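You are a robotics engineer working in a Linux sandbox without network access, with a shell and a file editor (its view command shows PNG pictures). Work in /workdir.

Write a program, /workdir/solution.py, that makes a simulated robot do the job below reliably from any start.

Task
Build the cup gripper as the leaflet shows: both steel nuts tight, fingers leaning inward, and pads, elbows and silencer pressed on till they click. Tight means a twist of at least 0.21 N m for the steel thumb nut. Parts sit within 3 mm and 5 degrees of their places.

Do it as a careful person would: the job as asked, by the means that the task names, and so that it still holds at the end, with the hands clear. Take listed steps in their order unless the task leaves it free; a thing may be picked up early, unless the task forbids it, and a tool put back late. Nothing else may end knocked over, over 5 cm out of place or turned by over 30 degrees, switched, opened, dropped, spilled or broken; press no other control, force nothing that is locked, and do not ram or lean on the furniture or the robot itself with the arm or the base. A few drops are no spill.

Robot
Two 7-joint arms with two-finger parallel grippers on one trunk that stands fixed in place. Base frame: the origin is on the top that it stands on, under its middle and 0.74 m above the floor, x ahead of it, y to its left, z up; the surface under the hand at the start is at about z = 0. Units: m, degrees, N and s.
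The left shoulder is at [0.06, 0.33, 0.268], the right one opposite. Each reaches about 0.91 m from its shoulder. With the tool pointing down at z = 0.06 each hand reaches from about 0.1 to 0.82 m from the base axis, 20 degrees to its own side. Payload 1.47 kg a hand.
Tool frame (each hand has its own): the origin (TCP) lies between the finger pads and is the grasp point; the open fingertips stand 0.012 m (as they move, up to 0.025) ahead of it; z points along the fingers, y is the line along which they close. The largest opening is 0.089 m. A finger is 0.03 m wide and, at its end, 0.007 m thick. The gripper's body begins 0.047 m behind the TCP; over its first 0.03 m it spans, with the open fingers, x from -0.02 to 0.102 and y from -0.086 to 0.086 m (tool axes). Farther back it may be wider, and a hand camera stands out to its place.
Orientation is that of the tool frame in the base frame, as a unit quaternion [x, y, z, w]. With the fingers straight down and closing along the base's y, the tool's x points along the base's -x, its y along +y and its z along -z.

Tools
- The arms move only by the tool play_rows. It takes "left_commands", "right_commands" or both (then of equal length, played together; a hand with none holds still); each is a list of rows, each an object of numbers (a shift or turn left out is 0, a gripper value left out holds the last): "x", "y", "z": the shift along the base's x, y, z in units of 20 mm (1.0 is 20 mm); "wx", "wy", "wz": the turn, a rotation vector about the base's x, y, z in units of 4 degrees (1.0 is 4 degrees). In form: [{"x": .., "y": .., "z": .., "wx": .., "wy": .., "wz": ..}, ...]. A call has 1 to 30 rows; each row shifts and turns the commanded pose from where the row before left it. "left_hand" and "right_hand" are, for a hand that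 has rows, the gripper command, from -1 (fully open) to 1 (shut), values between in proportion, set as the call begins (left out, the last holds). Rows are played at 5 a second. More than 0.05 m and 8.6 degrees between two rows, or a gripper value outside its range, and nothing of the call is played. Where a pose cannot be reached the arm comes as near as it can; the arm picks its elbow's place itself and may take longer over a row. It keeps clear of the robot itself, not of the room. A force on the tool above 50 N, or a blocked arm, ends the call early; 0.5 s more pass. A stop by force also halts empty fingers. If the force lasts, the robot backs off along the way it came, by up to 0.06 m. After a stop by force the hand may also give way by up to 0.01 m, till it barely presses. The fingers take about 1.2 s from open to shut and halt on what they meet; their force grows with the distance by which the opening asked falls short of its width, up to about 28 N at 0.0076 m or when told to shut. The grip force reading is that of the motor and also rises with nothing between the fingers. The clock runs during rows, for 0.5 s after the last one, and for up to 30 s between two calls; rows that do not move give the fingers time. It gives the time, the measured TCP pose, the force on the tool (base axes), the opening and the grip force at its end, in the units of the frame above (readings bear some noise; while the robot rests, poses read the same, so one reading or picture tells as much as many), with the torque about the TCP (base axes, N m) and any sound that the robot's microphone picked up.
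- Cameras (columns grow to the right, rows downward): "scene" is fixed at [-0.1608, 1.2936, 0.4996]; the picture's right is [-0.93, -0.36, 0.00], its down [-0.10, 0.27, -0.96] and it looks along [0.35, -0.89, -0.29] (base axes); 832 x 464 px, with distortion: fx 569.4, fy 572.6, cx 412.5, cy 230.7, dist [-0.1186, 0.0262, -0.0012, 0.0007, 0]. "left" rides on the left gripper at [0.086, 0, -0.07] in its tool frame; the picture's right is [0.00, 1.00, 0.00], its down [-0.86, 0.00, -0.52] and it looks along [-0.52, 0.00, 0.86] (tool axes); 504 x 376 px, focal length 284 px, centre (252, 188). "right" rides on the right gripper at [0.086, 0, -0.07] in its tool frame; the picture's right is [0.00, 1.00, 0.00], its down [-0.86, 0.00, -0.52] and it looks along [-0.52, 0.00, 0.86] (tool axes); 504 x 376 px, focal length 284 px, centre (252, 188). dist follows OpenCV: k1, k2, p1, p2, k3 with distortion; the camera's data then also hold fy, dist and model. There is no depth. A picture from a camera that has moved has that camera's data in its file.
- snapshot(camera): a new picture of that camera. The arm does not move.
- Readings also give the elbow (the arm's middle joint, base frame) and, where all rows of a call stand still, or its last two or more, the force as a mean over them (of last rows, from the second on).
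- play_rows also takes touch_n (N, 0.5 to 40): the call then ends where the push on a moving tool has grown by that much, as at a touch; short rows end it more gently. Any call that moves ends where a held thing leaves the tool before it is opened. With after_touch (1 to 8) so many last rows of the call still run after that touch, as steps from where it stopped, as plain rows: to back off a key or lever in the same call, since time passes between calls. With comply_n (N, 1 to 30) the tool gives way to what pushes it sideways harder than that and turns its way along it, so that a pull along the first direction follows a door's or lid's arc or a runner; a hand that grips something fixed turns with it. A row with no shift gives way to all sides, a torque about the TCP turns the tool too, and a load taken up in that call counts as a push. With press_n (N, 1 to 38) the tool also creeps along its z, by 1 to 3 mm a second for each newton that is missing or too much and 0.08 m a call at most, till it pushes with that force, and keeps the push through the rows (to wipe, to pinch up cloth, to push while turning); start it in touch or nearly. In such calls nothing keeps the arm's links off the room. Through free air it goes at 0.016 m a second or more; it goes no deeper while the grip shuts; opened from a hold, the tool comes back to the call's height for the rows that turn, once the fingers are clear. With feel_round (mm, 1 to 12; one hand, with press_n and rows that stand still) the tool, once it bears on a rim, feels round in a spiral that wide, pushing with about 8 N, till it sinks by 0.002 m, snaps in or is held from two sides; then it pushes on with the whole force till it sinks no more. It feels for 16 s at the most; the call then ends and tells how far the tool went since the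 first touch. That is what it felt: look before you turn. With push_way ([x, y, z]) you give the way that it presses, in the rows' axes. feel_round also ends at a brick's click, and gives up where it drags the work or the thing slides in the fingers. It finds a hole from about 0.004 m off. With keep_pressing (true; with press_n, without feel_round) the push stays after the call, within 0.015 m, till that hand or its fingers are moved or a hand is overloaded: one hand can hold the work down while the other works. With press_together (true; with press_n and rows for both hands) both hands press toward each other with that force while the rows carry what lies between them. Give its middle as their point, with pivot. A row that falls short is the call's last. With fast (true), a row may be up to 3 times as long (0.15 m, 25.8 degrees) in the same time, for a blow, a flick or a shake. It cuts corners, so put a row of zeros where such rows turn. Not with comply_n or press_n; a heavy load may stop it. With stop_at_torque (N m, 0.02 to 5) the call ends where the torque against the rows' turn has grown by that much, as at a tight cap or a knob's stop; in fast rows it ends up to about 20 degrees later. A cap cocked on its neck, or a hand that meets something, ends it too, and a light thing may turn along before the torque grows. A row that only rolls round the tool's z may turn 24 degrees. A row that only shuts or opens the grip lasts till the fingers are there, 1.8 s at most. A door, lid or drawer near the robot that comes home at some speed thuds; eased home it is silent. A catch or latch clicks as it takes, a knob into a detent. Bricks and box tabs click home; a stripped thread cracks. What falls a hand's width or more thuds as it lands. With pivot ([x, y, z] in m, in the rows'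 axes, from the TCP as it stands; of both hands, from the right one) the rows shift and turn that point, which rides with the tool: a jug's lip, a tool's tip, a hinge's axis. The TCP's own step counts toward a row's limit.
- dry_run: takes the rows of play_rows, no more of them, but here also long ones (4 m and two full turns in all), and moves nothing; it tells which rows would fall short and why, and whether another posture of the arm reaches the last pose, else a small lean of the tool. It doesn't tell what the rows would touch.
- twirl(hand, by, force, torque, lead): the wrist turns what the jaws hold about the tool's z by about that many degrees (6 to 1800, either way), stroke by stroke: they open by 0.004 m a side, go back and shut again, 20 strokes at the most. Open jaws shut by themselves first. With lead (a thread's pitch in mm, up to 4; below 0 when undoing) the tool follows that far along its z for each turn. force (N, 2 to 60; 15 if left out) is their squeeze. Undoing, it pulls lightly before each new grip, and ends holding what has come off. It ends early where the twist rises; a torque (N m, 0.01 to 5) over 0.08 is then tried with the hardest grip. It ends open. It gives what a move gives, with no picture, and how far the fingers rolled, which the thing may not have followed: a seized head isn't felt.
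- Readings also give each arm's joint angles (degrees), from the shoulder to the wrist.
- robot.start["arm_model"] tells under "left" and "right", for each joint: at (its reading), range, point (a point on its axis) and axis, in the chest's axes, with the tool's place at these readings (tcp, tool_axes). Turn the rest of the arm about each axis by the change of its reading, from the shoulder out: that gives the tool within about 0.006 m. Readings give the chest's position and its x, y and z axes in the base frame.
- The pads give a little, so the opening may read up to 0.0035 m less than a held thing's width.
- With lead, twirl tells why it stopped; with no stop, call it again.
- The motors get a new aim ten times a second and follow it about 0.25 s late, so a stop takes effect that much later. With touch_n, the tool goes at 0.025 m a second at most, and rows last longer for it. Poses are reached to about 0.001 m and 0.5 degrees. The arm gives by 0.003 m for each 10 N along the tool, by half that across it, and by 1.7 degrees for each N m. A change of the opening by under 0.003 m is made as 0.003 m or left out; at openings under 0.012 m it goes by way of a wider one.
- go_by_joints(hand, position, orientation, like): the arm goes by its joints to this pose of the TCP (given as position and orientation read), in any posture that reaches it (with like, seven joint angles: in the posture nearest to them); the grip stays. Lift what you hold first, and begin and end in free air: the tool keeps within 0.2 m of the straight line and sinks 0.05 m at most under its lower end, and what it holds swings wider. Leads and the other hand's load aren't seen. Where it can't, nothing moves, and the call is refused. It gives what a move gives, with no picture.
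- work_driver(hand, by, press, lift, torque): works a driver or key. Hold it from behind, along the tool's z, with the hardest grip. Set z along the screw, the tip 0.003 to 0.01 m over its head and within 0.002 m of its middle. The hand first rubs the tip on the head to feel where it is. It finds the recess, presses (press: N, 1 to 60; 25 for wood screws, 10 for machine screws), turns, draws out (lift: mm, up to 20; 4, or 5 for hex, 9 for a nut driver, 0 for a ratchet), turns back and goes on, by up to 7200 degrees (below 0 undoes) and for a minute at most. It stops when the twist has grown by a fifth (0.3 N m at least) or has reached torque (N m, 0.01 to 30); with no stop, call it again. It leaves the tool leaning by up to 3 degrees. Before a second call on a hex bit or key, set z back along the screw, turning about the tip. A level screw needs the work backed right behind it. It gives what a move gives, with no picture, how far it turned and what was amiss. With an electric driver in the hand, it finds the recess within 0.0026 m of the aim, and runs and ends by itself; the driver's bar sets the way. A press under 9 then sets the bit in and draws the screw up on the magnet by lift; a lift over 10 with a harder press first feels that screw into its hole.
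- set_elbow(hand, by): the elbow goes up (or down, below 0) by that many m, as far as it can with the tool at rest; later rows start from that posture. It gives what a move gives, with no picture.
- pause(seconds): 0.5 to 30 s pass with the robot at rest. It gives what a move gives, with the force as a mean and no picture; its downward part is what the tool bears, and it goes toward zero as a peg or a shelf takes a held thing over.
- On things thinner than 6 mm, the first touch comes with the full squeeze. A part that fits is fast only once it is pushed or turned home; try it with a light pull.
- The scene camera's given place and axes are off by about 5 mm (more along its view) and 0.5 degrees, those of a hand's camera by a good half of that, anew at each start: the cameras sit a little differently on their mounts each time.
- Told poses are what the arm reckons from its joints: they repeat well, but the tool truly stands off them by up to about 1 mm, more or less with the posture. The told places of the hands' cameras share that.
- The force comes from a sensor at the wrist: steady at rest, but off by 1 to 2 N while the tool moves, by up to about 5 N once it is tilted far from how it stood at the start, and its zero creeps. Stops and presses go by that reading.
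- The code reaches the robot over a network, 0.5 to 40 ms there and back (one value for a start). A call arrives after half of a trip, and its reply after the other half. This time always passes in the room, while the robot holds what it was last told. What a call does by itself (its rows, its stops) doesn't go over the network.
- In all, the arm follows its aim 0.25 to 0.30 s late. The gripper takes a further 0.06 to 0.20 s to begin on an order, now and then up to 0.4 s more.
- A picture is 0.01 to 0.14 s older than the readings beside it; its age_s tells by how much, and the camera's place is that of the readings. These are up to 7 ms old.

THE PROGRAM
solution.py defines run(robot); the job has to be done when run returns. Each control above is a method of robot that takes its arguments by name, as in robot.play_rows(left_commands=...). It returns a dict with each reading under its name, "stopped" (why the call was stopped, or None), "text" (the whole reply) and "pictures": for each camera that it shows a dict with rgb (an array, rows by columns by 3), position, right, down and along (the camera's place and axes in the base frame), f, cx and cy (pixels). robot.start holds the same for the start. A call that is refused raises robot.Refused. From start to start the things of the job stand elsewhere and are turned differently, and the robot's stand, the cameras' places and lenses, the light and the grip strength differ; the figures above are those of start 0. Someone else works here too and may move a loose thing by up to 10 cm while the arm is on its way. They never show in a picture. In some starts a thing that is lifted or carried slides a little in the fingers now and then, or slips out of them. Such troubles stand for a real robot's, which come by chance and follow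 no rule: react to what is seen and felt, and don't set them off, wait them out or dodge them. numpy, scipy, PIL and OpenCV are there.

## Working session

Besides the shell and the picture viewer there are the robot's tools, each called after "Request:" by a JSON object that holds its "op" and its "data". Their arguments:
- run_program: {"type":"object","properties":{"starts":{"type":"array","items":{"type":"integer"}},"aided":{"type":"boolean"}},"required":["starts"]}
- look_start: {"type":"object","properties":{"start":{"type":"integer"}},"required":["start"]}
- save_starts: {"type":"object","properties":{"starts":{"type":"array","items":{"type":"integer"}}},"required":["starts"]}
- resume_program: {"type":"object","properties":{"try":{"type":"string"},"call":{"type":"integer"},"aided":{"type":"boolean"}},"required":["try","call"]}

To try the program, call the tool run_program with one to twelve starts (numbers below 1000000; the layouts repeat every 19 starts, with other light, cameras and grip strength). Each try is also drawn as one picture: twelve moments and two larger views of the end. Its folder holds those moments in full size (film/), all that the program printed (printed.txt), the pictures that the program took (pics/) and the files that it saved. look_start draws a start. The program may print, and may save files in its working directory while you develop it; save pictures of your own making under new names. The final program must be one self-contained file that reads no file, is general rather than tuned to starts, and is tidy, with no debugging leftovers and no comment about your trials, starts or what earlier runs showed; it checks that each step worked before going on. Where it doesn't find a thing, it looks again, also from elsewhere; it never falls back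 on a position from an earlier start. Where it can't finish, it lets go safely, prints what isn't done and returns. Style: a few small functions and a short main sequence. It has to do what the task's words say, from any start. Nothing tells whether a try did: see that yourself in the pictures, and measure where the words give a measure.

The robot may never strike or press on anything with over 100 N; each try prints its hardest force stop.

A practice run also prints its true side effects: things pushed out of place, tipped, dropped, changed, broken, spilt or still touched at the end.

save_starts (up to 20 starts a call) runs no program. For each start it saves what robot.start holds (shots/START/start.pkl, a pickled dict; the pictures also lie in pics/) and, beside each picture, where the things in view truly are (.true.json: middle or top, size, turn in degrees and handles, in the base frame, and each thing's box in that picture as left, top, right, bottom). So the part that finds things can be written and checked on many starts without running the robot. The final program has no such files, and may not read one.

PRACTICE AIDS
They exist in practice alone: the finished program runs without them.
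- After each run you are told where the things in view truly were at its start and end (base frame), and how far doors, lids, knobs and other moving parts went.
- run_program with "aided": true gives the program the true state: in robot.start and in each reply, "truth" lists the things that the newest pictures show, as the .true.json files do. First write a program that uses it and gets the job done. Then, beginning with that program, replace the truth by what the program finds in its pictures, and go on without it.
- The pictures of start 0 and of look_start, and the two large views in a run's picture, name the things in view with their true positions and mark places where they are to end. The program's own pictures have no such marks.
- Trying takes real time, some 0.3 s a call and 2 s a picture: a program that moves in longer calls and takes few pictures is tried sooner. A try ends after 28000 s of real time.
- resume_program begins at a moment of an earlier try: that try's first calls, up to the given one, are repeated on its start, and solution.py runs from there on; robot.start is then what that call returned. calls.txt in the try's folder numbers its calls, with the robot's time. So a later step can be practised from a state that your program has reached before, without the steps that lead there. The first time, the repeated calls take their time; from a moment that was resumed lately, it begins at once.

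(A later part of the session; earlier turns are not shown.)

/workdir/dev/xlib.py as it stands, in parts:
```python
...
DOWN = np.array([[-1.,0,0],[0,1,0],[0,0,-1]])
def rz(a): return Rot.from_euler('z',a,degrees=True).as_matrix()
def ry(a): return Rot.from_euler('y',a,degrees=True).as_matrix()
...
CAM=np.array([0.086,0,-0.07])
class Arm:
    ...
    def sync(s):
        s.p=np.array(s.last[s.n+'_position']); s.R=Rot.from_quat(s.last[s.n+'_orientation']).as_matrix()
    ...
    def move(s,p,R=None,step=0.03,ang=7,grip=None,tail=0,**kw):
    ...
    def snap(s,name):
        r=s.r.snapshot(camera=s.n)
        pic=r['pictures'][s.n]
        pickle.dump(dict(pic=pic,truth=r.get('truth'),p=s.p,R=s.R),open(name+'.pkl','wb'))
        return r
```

```bash
cd /workdir; python3 - <<'E'
import re
t=open('runs/003_start3/printed.txt').read()
t=re.sub(r"'truth': \[.*?\}\], 'pictures'","'pictures'",t)
for l in t.split('\n'):
    if not re.match(r'(left|right)_|chest',l): print(l[:900])
E
cat > dev/vis.py <<'E'
import pickle,cv2,numpy as np
def load(f): return pickle.load(open(f,'rb'))
def proj(pic,P):
    d=np.asarray(P)-pic['position']; z=d@pic['along']
    return np.stack([pic['cx']+pic['f']*(d@pic['right'])/z,pic['cy']+pic['f']*(d@pic['down'])/z],-1)
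def crop(pic,P,half=60,out=360,gam=0.8):
    u,v=proj(pic,P); 
    a=cv2.getRectSubPix(np.ascontiguousarray(pic['rgb'][:,:,::-1]),(2*half,2*half),(float(u),float(v)))[::-1,::-1]
    a=cv2.resize(a,(out,out),interpolation=cv2.INTER_CUBIC)
    return (255*(a/255.)**gam).astype('uint8')
def grid(ims,n):
    ims=list(ims)
    while len(ims)%n: ims.append(np.zeros_like(ims[0]))
    return np.vstack([np.hstack(ims[i:i+n]) for i in range(0,len(ims),n)])
E
python3 - <<'E'
import sys,os; sys.path.insert(0,'dev')
from vis import *
want={'cup_finger':[0.272,-0.173,0.038],'sliding_jaw':[0.263,-0.278,0.021],'steel_thumb_nut':[0.398,-0.173,0.011],'finger_pad':[0.164,-0.117,0.013],'air_elbow':[0.155,0.113,0.007],'air_silencer':[0.39,0.258,0.01],'wedge_piston':[0.274,0.233,0.024]}
def ims(n,half,out=320): return [crop(load(f'runs/003_start3/{n}_{k}.pkl')['pic'],want[n],half,out) for k in range(10) if os.path.exists(f'runs/003_start3/{n}_{k}.pkl')]
cv2.imwrite('m1.png',np.vstack([grid(ims('cup_finger',85),5),grid(ims('sliding_jaw',75),5)]))
cv2.imwrite('m2.png',np.vstack([grid(ims('air_elbow',40),5),grid(ims('air_silencer',45),5)]))
cv2.imwrite('m3.png',np.vstack([grid(ims('steel_thumb_nut',45),5)[:320],grid(ims('steel_thumb_nut',45)[-3:]+ims('finger_pad',45)[:2],5),grid(ims('wedge_piston',60),5)]))
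E
```

```text
{'stopped': None, 'text': 'right hand would fall short: row 2, 3, 4 (row 2: joint 7 at its end (1 is at the shoulder); short by 0.0 m and 68.0 degrees; no clear posture reaches the last pose from here)', 'right hand would fall short': 'row 2, 3, 4 (row 2: joint 7 at its end (1 is at the shoulder); short by 0.0 m and 68.0 degrees; no clear posture reaches the last pose from here)', 'pictures': {}}
{'stopped': None, 'text': 'every row is in reach', 'every row is in reach': '', 'pictures': {}}
{'stopped': None, 'text': 'right hand would fall short: row 1 (row 1: the arm is stretched; short by 0.241 m and 0.0 degrees; no clear posture reaches the last pose from here)', 'right hand would fall short': 'row 1 (row 1: the arm is stretched; short by 0.241 m and 0.0 degrees; no clear posture reaches the last pose from here)', 'pictures': {}}
short right [ 0.24  -0.278  0.064] [ 0.2399 -0.2779  0.1666] time_s: 95.8
short right [ 0.164 -0.14   0.056] [ 0.1638 -0.1406  0.1616] time_s: 217.3
short left [0.155 0.136 0.05 ] [0.1546 0.1363 0.1642] time_s: 264.0
short left [0.229 0.233 0.08 ] [0.2287 0.2322 0.144 ] time_s: 385.0
```

View /workdir/m1.png

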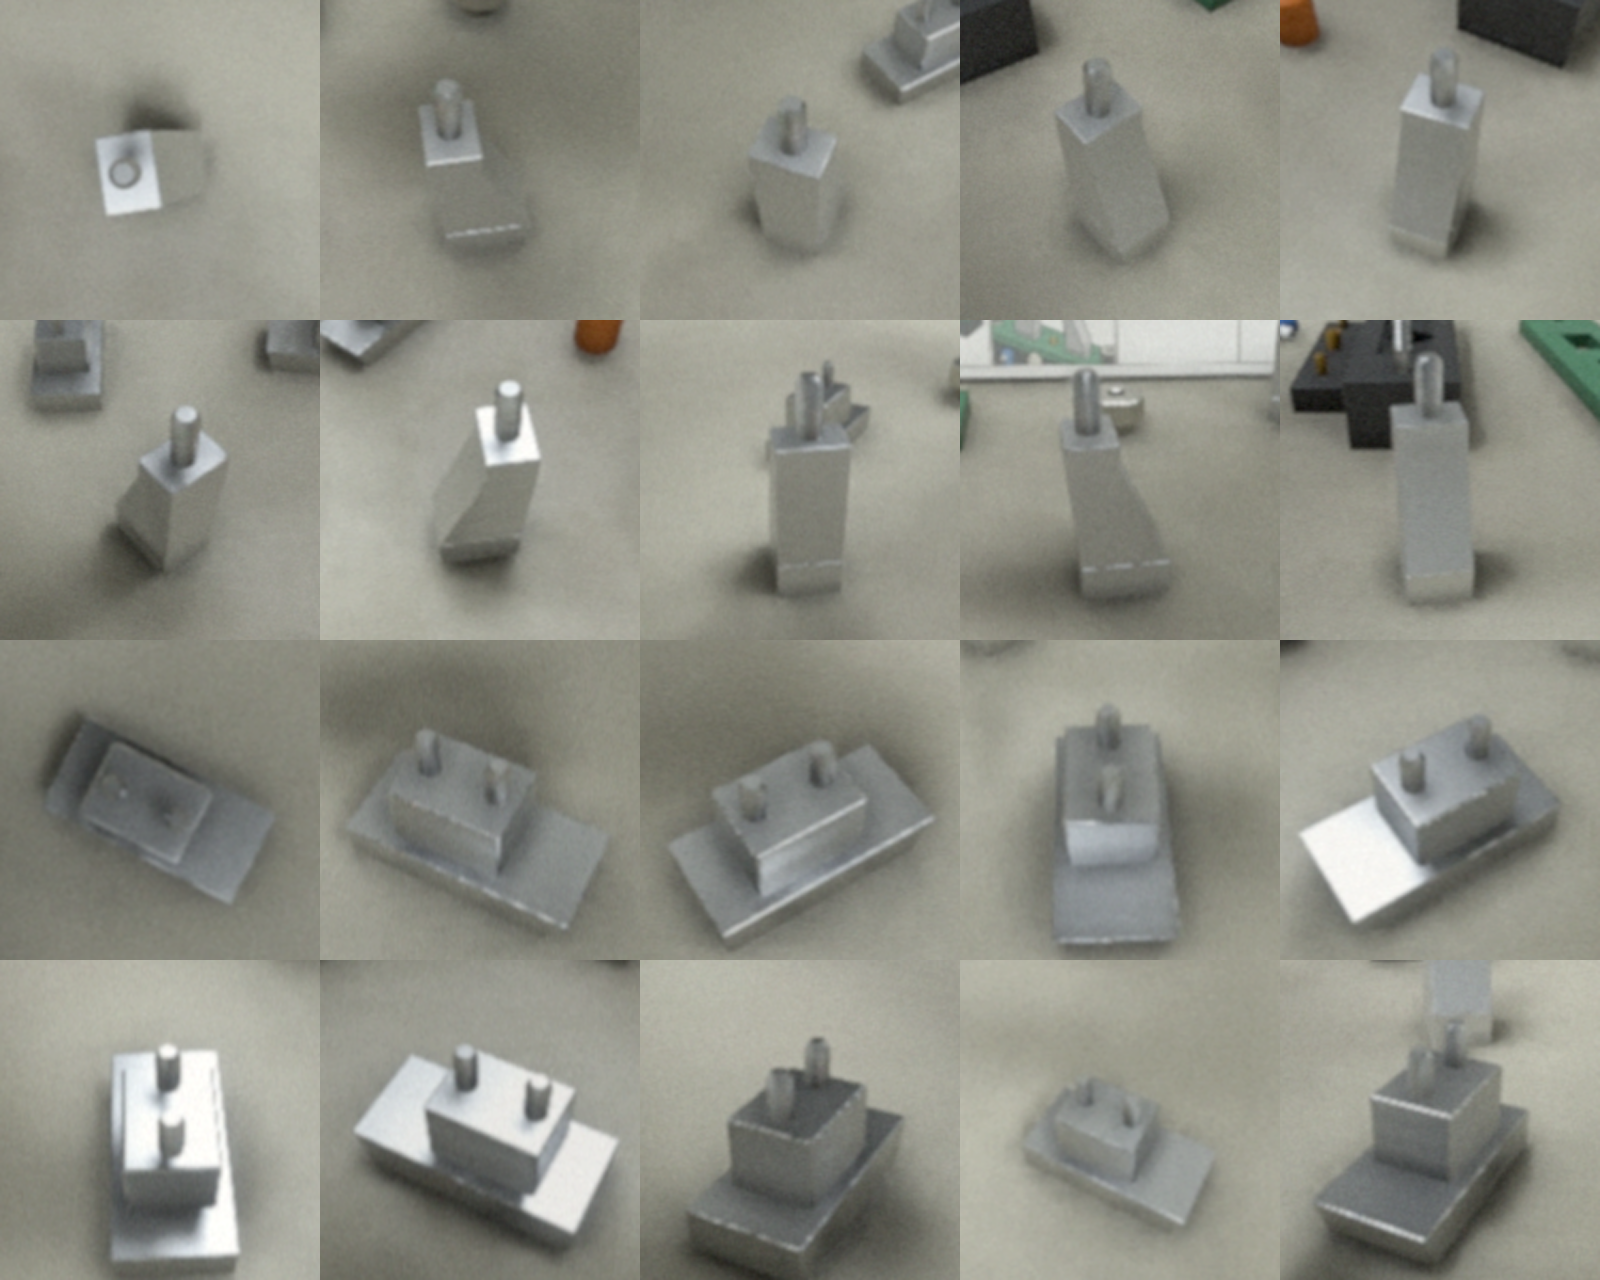

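View /workdir/m2.png

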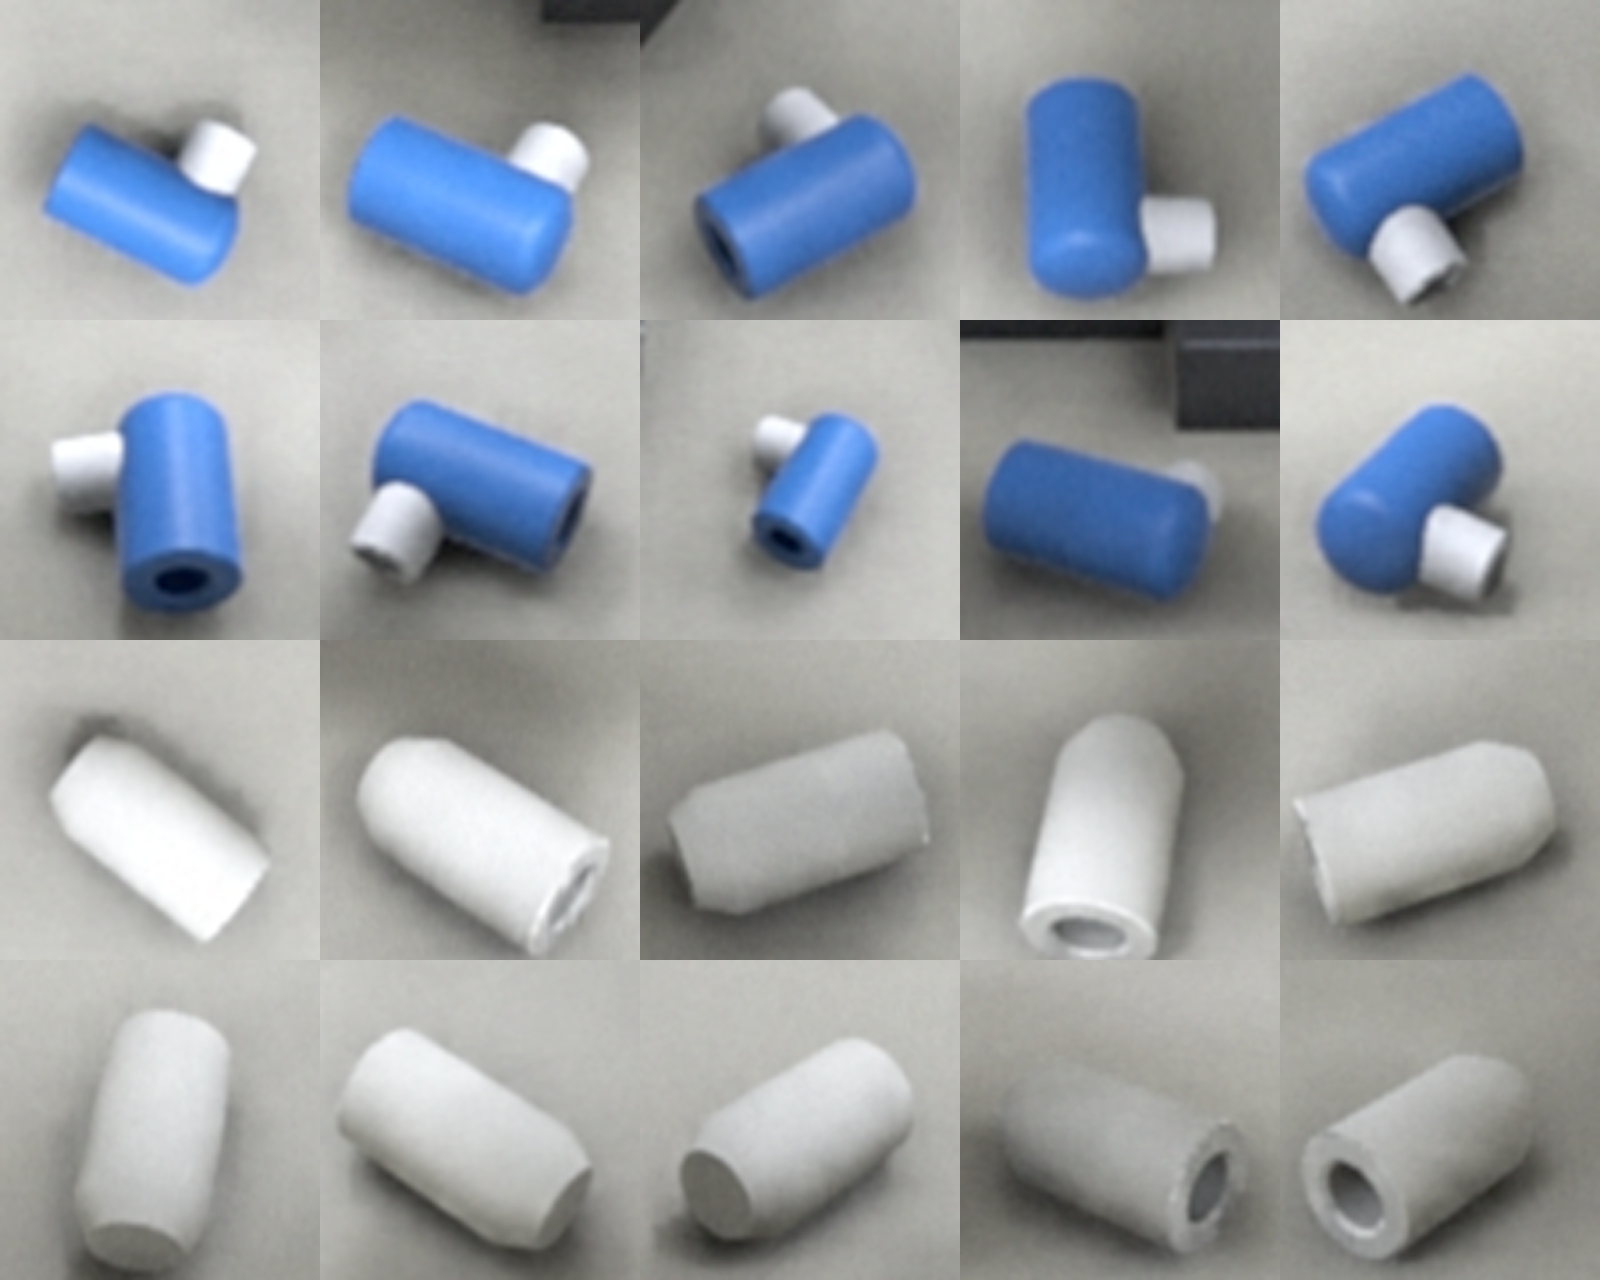

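View /workdir/m3.png

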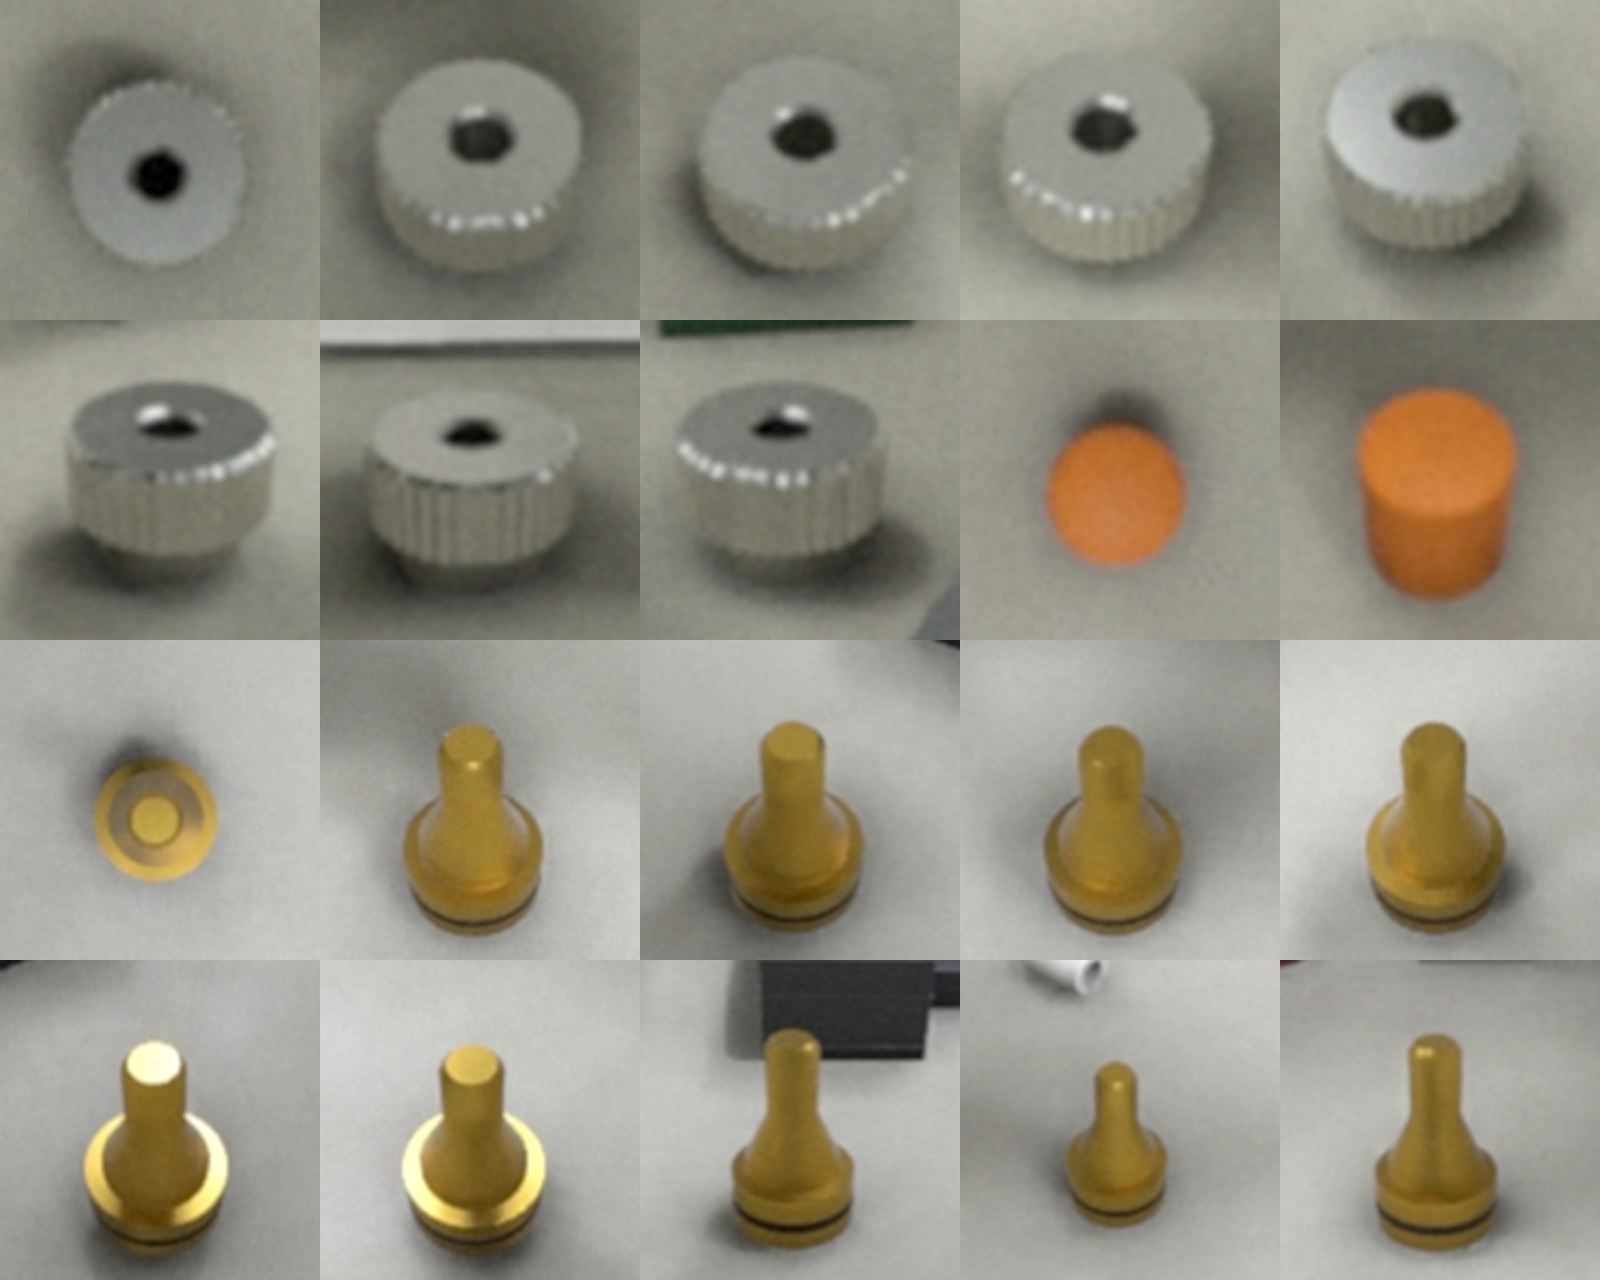

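```bash
cd /workdir; cat > dev/e3.py <<'E'
def view_pose(target,yaw,pitch,dist,v=188):
    R=rz(yaw)@ry(pitch)@DOWN
    al=np.array([-0.5184,0,0.8551]); dn=np.array([-0.8551,0,-0.5184])
    d=al+dn*(v-188)/284; d/=np.linalg.norm(d)
    return np.asarray(target)-R@(CAM+d*dist),R
def run(robot):
    L,A=Arm(robot,'left'),Arm(robot,'right')
    def go(A,p,R,z=None):
        try:
            A.last=robot.go_by_joints(hand=A.n,position=[float(p[0]),float(p[1]),float(z or p[2])],orientation=[float(x) for x in Rot.from_matrix(R).as_quat()]); A.sync()
            A.move(p,R); return True
        except robot.Refused as e: print('refused',p,e)
    L.move([0.35,0.5,0.3])
    k=0
    for tgt in ([0.238,0.035,0.03],[0.384,0.021,0.01]):
      for yaw,pitch,dist,v in [(0,31,0.25,188),(0,0,0.22,170),(45,0,0.22,170),(90,0,0.22,170),(135,0,0.22,170),(180,10,0.22,170),(-45,0,0.22,170),(-90,0,0.22,170),(0,-15,0.22,170)]:
        p,R=view_pose(tgt,yaw,pitch,dist,v)
        A.move([A.p[0],A.p[1],0.19])
        if go(A,p,R,0.19): A.snap(f'hous_{k}')
        k+=1
    A.move([A.p[0],A.p[1],0.25])
    go(A,[0.3,-0.2,0.3],DOWN)
    for i,g in enumerate([-1,-0.6,-0.2,0.2,0.6,1]):
        A.last=robot.play_rows(right_commands=[{}]*8,right_hand=g); print(g,A.last['right_opening'],A.last['right_grip_force']); A.snap(f'own_{i}')
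    A.last=robot.play_rows(right_commands=[{}]*8,right_hand=-1)
    go(L,[0.3,0.15,0.25],DOWN)
    for j,(dist,up) in enumerate([(0.3,0.07),(0.2,0.02)]):
        p,R=view_pose([0.3,0.15,0.25+up],90,-59,dist,170)
        go(A,p,R)
        for yaw in (0,-45,-90,-180):
            go(L,[0.3,0.15,0.25],rz(yaw)@DOWN)
            for i,g in enumerate([-1,0.0,1] if yaw in (-90,0) else [-1]):
                L.last=robot.play_rows(left_commands=[{}]*8,left_hand=g); L.sync()
                r=A.snap(f'grip_{j}_{-yaw}_{i}')
                pickle.dump(dict(p=L.p,R=L.R,o=L.last['left_opening']),open(f'grip_{j}_{-yaw}_{i}_L.pkl','wb'))
E
cat dev/xlib.py dev/e3.py > solution.py
```

```text
(no output)
```

Request:
{"op": "run_program", "data": {"starts": [3]}}

```text
start 3: the program ran to its end; ended at 184 s after 143 calls; force stops 0; side effects: none; picture: runs/004_start3/film.png
truly, at the start (base frame, m): wedge piston middle [0.274, 0.233, 0.024], turned 55.0 degrees; sliding jaw middle [0.152, -0.221, 0.021], turned 142.0 degrees; cup finger middle [0.272, -0.173, 0.038], turned -81.0 degrees; sliding jaw middle [0.263, -0.278, 0.021], turned 62.0 degrees; cup finger middle [0.411, -0.276, 0.038], turned -118.0 degrees; guide cover middle [0.384, 0.021, 0.006], turned 97.0 degrees; finger pad middle [0.164, -0.117, 0.013], turned -85.0 degrees; finger pad middle [0.157, -0.04, 0.013], turned -145.0 degrees; steel thumb nut middle [0.398, -0.173, 0.011], turned 113.0 degrees; air elbow middle [0.163, 0.226, 0.007], turned -72.0 degrees; steel thumb nut middle [0.168, -0.342, 0.011], turned -105.0 degrees; air elbow middle [0.155, 0.113, 0.007], turned -35.0 degrees; air silencer middle [0.39, 0.258, 0.01], turned 51.0 degrees; cavity half middle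 [0.387, 0.437, 0.044], turned -90.0 degrees; cavity half middle [0.387, 0.512, 0.044], turned 90.0 degrees; cavity half middle [0.292, 0.437, 0.044], turned -90.0 degrees
truly, at the end (base frame, m): wedge piston middle [0.274, 0.233, 0.024], turned 55.0 degrees; sliding jaw middle [0.152, -0.221, 0.021], turned 142.0 degrees; cup finger middle [0.272, -0.173, 0.038], turned -81.0 degrees; sliding jaw middle [0.263, -0.278, 0.021], turned 62.0 degrees; cup finger middle [0.411, -0.276, 0.038], turned -118.0 degrees; guide cover middle [0.384, 0.021, 0.006], turned 97.0 degrees; finger pad middle [0.164, -0.117, 0.013], turned -85.0 degrees; finger pad middle [0.157, -0.04, 0.013], turned -145.0 degrees; steel thumb nut middle [0.398, -0.173, 0.011], turned 113.0 degrees; air elbow middle [0.163, 0.226, 0.007], turned -72.0 degrees; steel thumb nut middle [0.168, -0.342, 0.011], turned -105.0 degrees; air elbow middle [0.155, 0.113, 0.007], turned -35.0 degrees; air silencer middle [0.39, 0.258, 0.01], turned 51.0 degrees; gripper housing middle [0.238, 0.035, 0.032], turned -90.0 degrees; cavity half middle [0.292, 0.437, 0.044], turned -90.0 degrees; cavity half middle [0.387, 0.437, 0.044], turned -90.0 degrees
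-1 0.0888 0.0
-0.6 0.0709 0.0
-0.2 0.0528 0.1
0.2 0.036 0.1
0.6 0.0179 0.1
1 0.0 22.1
```

```bash
cd /workdir; python3 - <<'E'
import sys,os; sys.path.insert(0,'dev')
from vis import *
def im(n,f=1.05,g=0.55):
    a=load(f'runs/004_start3/{n}.pkl')['pic']['rgb'][::-1,::-1,::-1]
    return (255*(cv2.resize(a,None,fx=f,fy=f,interpolation=cv2.INTER_CUBIC)/255.)**g).astype('uint8')
cv2.imwrite('m1.png',grid([im(n) for n in ['grip_0_0_0','grip_0_90_0','grip_0_90_2','grip_1_0_0','grip_1_90_0','grip_1_90_1','grip_1_90_2','own_0','own_4']],3))
E
```

```text
(no output)
```

View /workdir/m1.png

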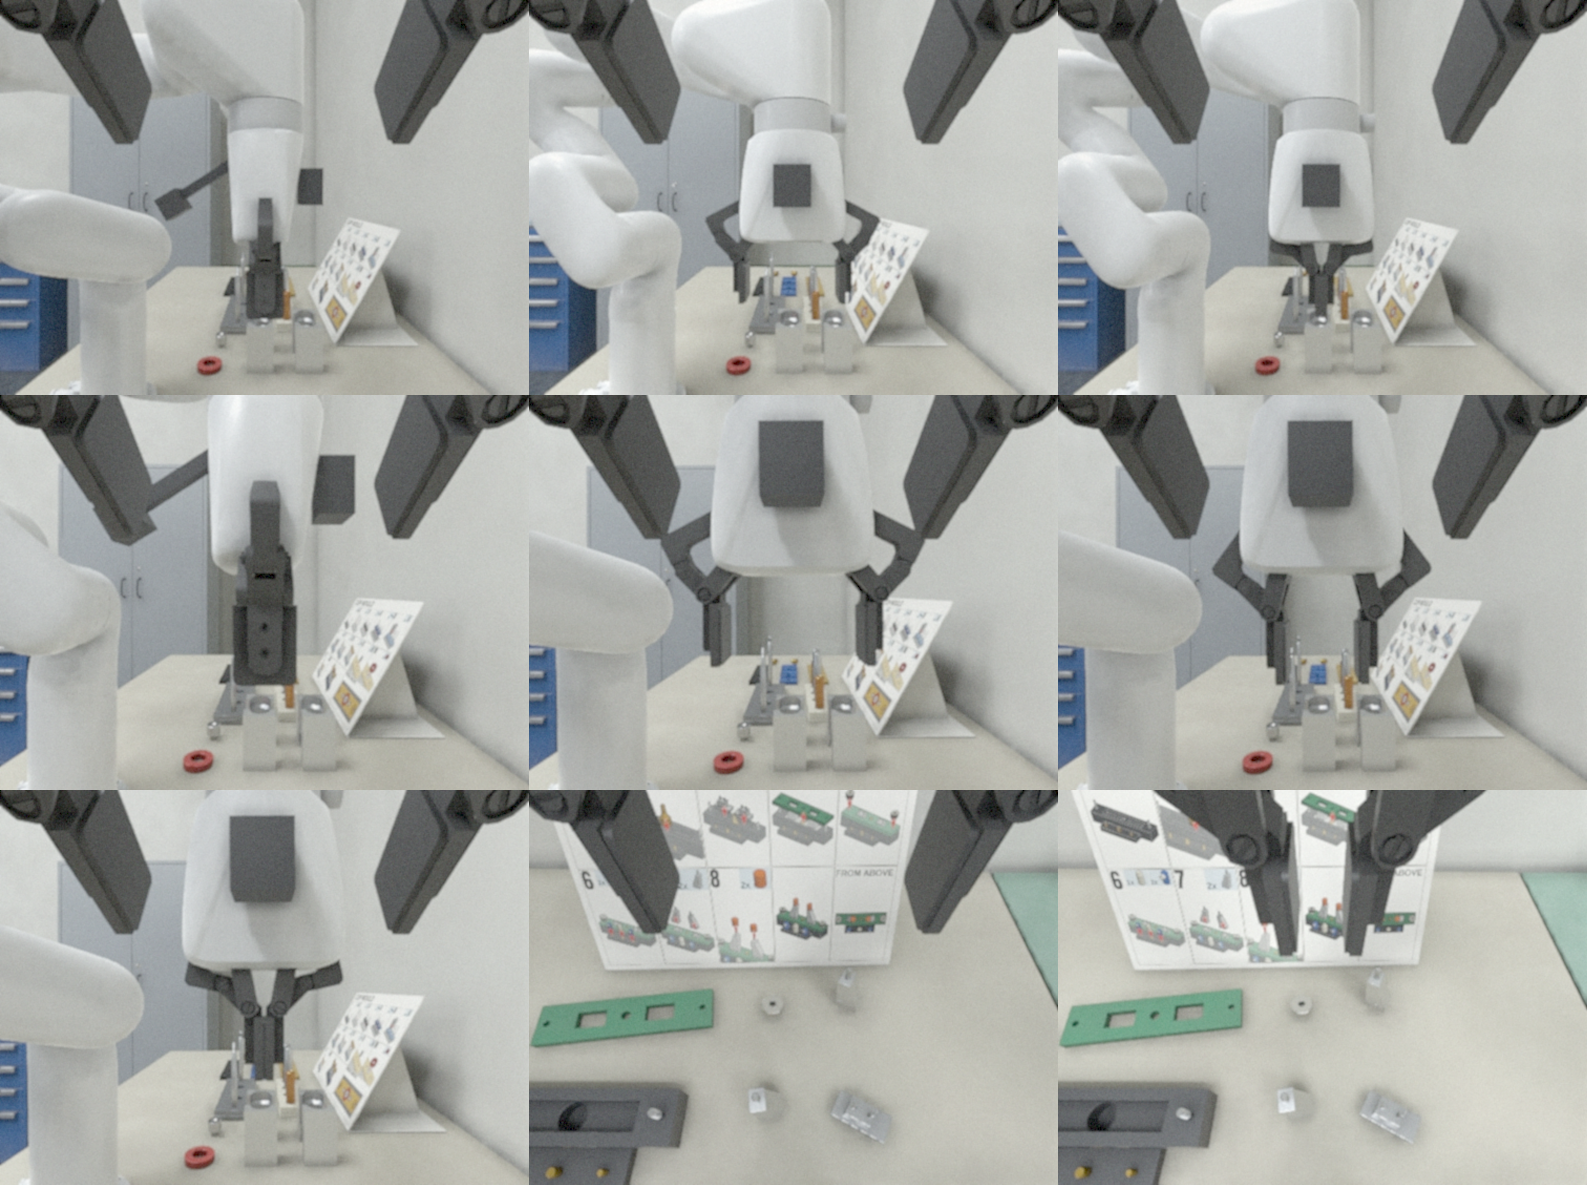

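```bash
cd /workdir; cat >> dev/vis.py <<'E'
def rect(pic,O,U,V,ur,vr,res=0.0003,gam=0.55,step=0.01):
    us=np.arange(ur[0],ur[1],res); vs=np.arange(vr[0],vr[1],res)
    P=np.asarray(O)+us[None,:,None]*np.asarray(U)+vs[:,None,None]*np.asarray(V)
    uv=proj(pic,P).astype('float32')
    a=cv2.remap(np.ascontiguousarray(pic['rgb'][:,:,::-1]),uv[...,0],uv[...,1],cv2.INTER_CUBIC)
    a=(255*(a/255.)**gam).astype('uint8'); b=a.copy()
    for u in np.arange(np.ceil(ur[0]/step)*step,ur[1],step):
        i=int(round((u-ur[0])/res)); cv2.line(b,(i,0),(i,len(vs)),(0,0,255),1)
        if round(u/step)%2==0: cv2.putText(a,f'{u*1000:.0f}',(i+1,10),0,0.35,(0,0,200),1)
    for v in np.arange(np.ceil(vr[0]/step)*step,vr[1],step):
        i=int(round((v-vr[0])/res)); cv2.line(b,(0,i),(len(us),i),(0,0,255),1)
        if round(v/step)%2==0: cv2.putText(a,f'{v*1000:.0f}',(0,i-1),0,0.35,(0,0,200),1)
    return cv2.addWeighted(a,0.8,b,0.2,0)
E
python3 - <<'E'
import sys,os; sys.path.insert(0,'dev')
from vis import *
def g(n,ax,off,ur,vr,res):
    pic=load(f'runs/004_start3/{n}.pkl')['pic']; L=load(f'runs/004_start3/{n}_L.pkl'); R=L['R']
    print(n,L['o'],R.T@(pic['position']-L['p']))
    return rect(pic,L['p']+R@np.array(off),R[:,ax],R[:,2],ur,vr,res)
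a=[g('grip_1_90_0',1,[-0.012,0,0],(-.1,.1),(-.11,.035),.00038),g('grip_1_90_1',1,[-0.012,0,0],(-.1,.1),(-.11,.035),.00038),g('grip_1_90_2',1,[-0.012,0,0],(-.1,.1),(-.11,.035),.00038)]
b=[g('grip_0_0_0',0,[0,0,0],(-.08,.12),(-.26,.035),.00038),g('grip_0_90_0',1,[0,0,0],(-.1,.1),(-.26,.035),.00038),g('grip_1_0_2',0,[0,-0.007,0],(-.08,.12),(-.26,.035),.00038)]
cv2.imwrite('m1.png',np.vstack([np.hstack(a),np.hstack(b)]))
E
```

```text
grip_1_90_0 0.0884 [-0.1988564  -0.0006843  -0.03188488]
grip_1_90_1 0.0445 [-0.19885625 -0.00068388 -0.03198488]
grip_1_90_2 0.0 [-0.19885625 -0.00068388 -0.03198488]
grip_0_0_0 0.0888 [ 0.00117502 -0.29877517 -0.08589985]
grip_0_90_0 0.0884 [-0.29864514  0.00054448 -0.08635552]
grip_1_0_2 0.0 [ 0.00163701 -0.19801102 -0.03209197]
```

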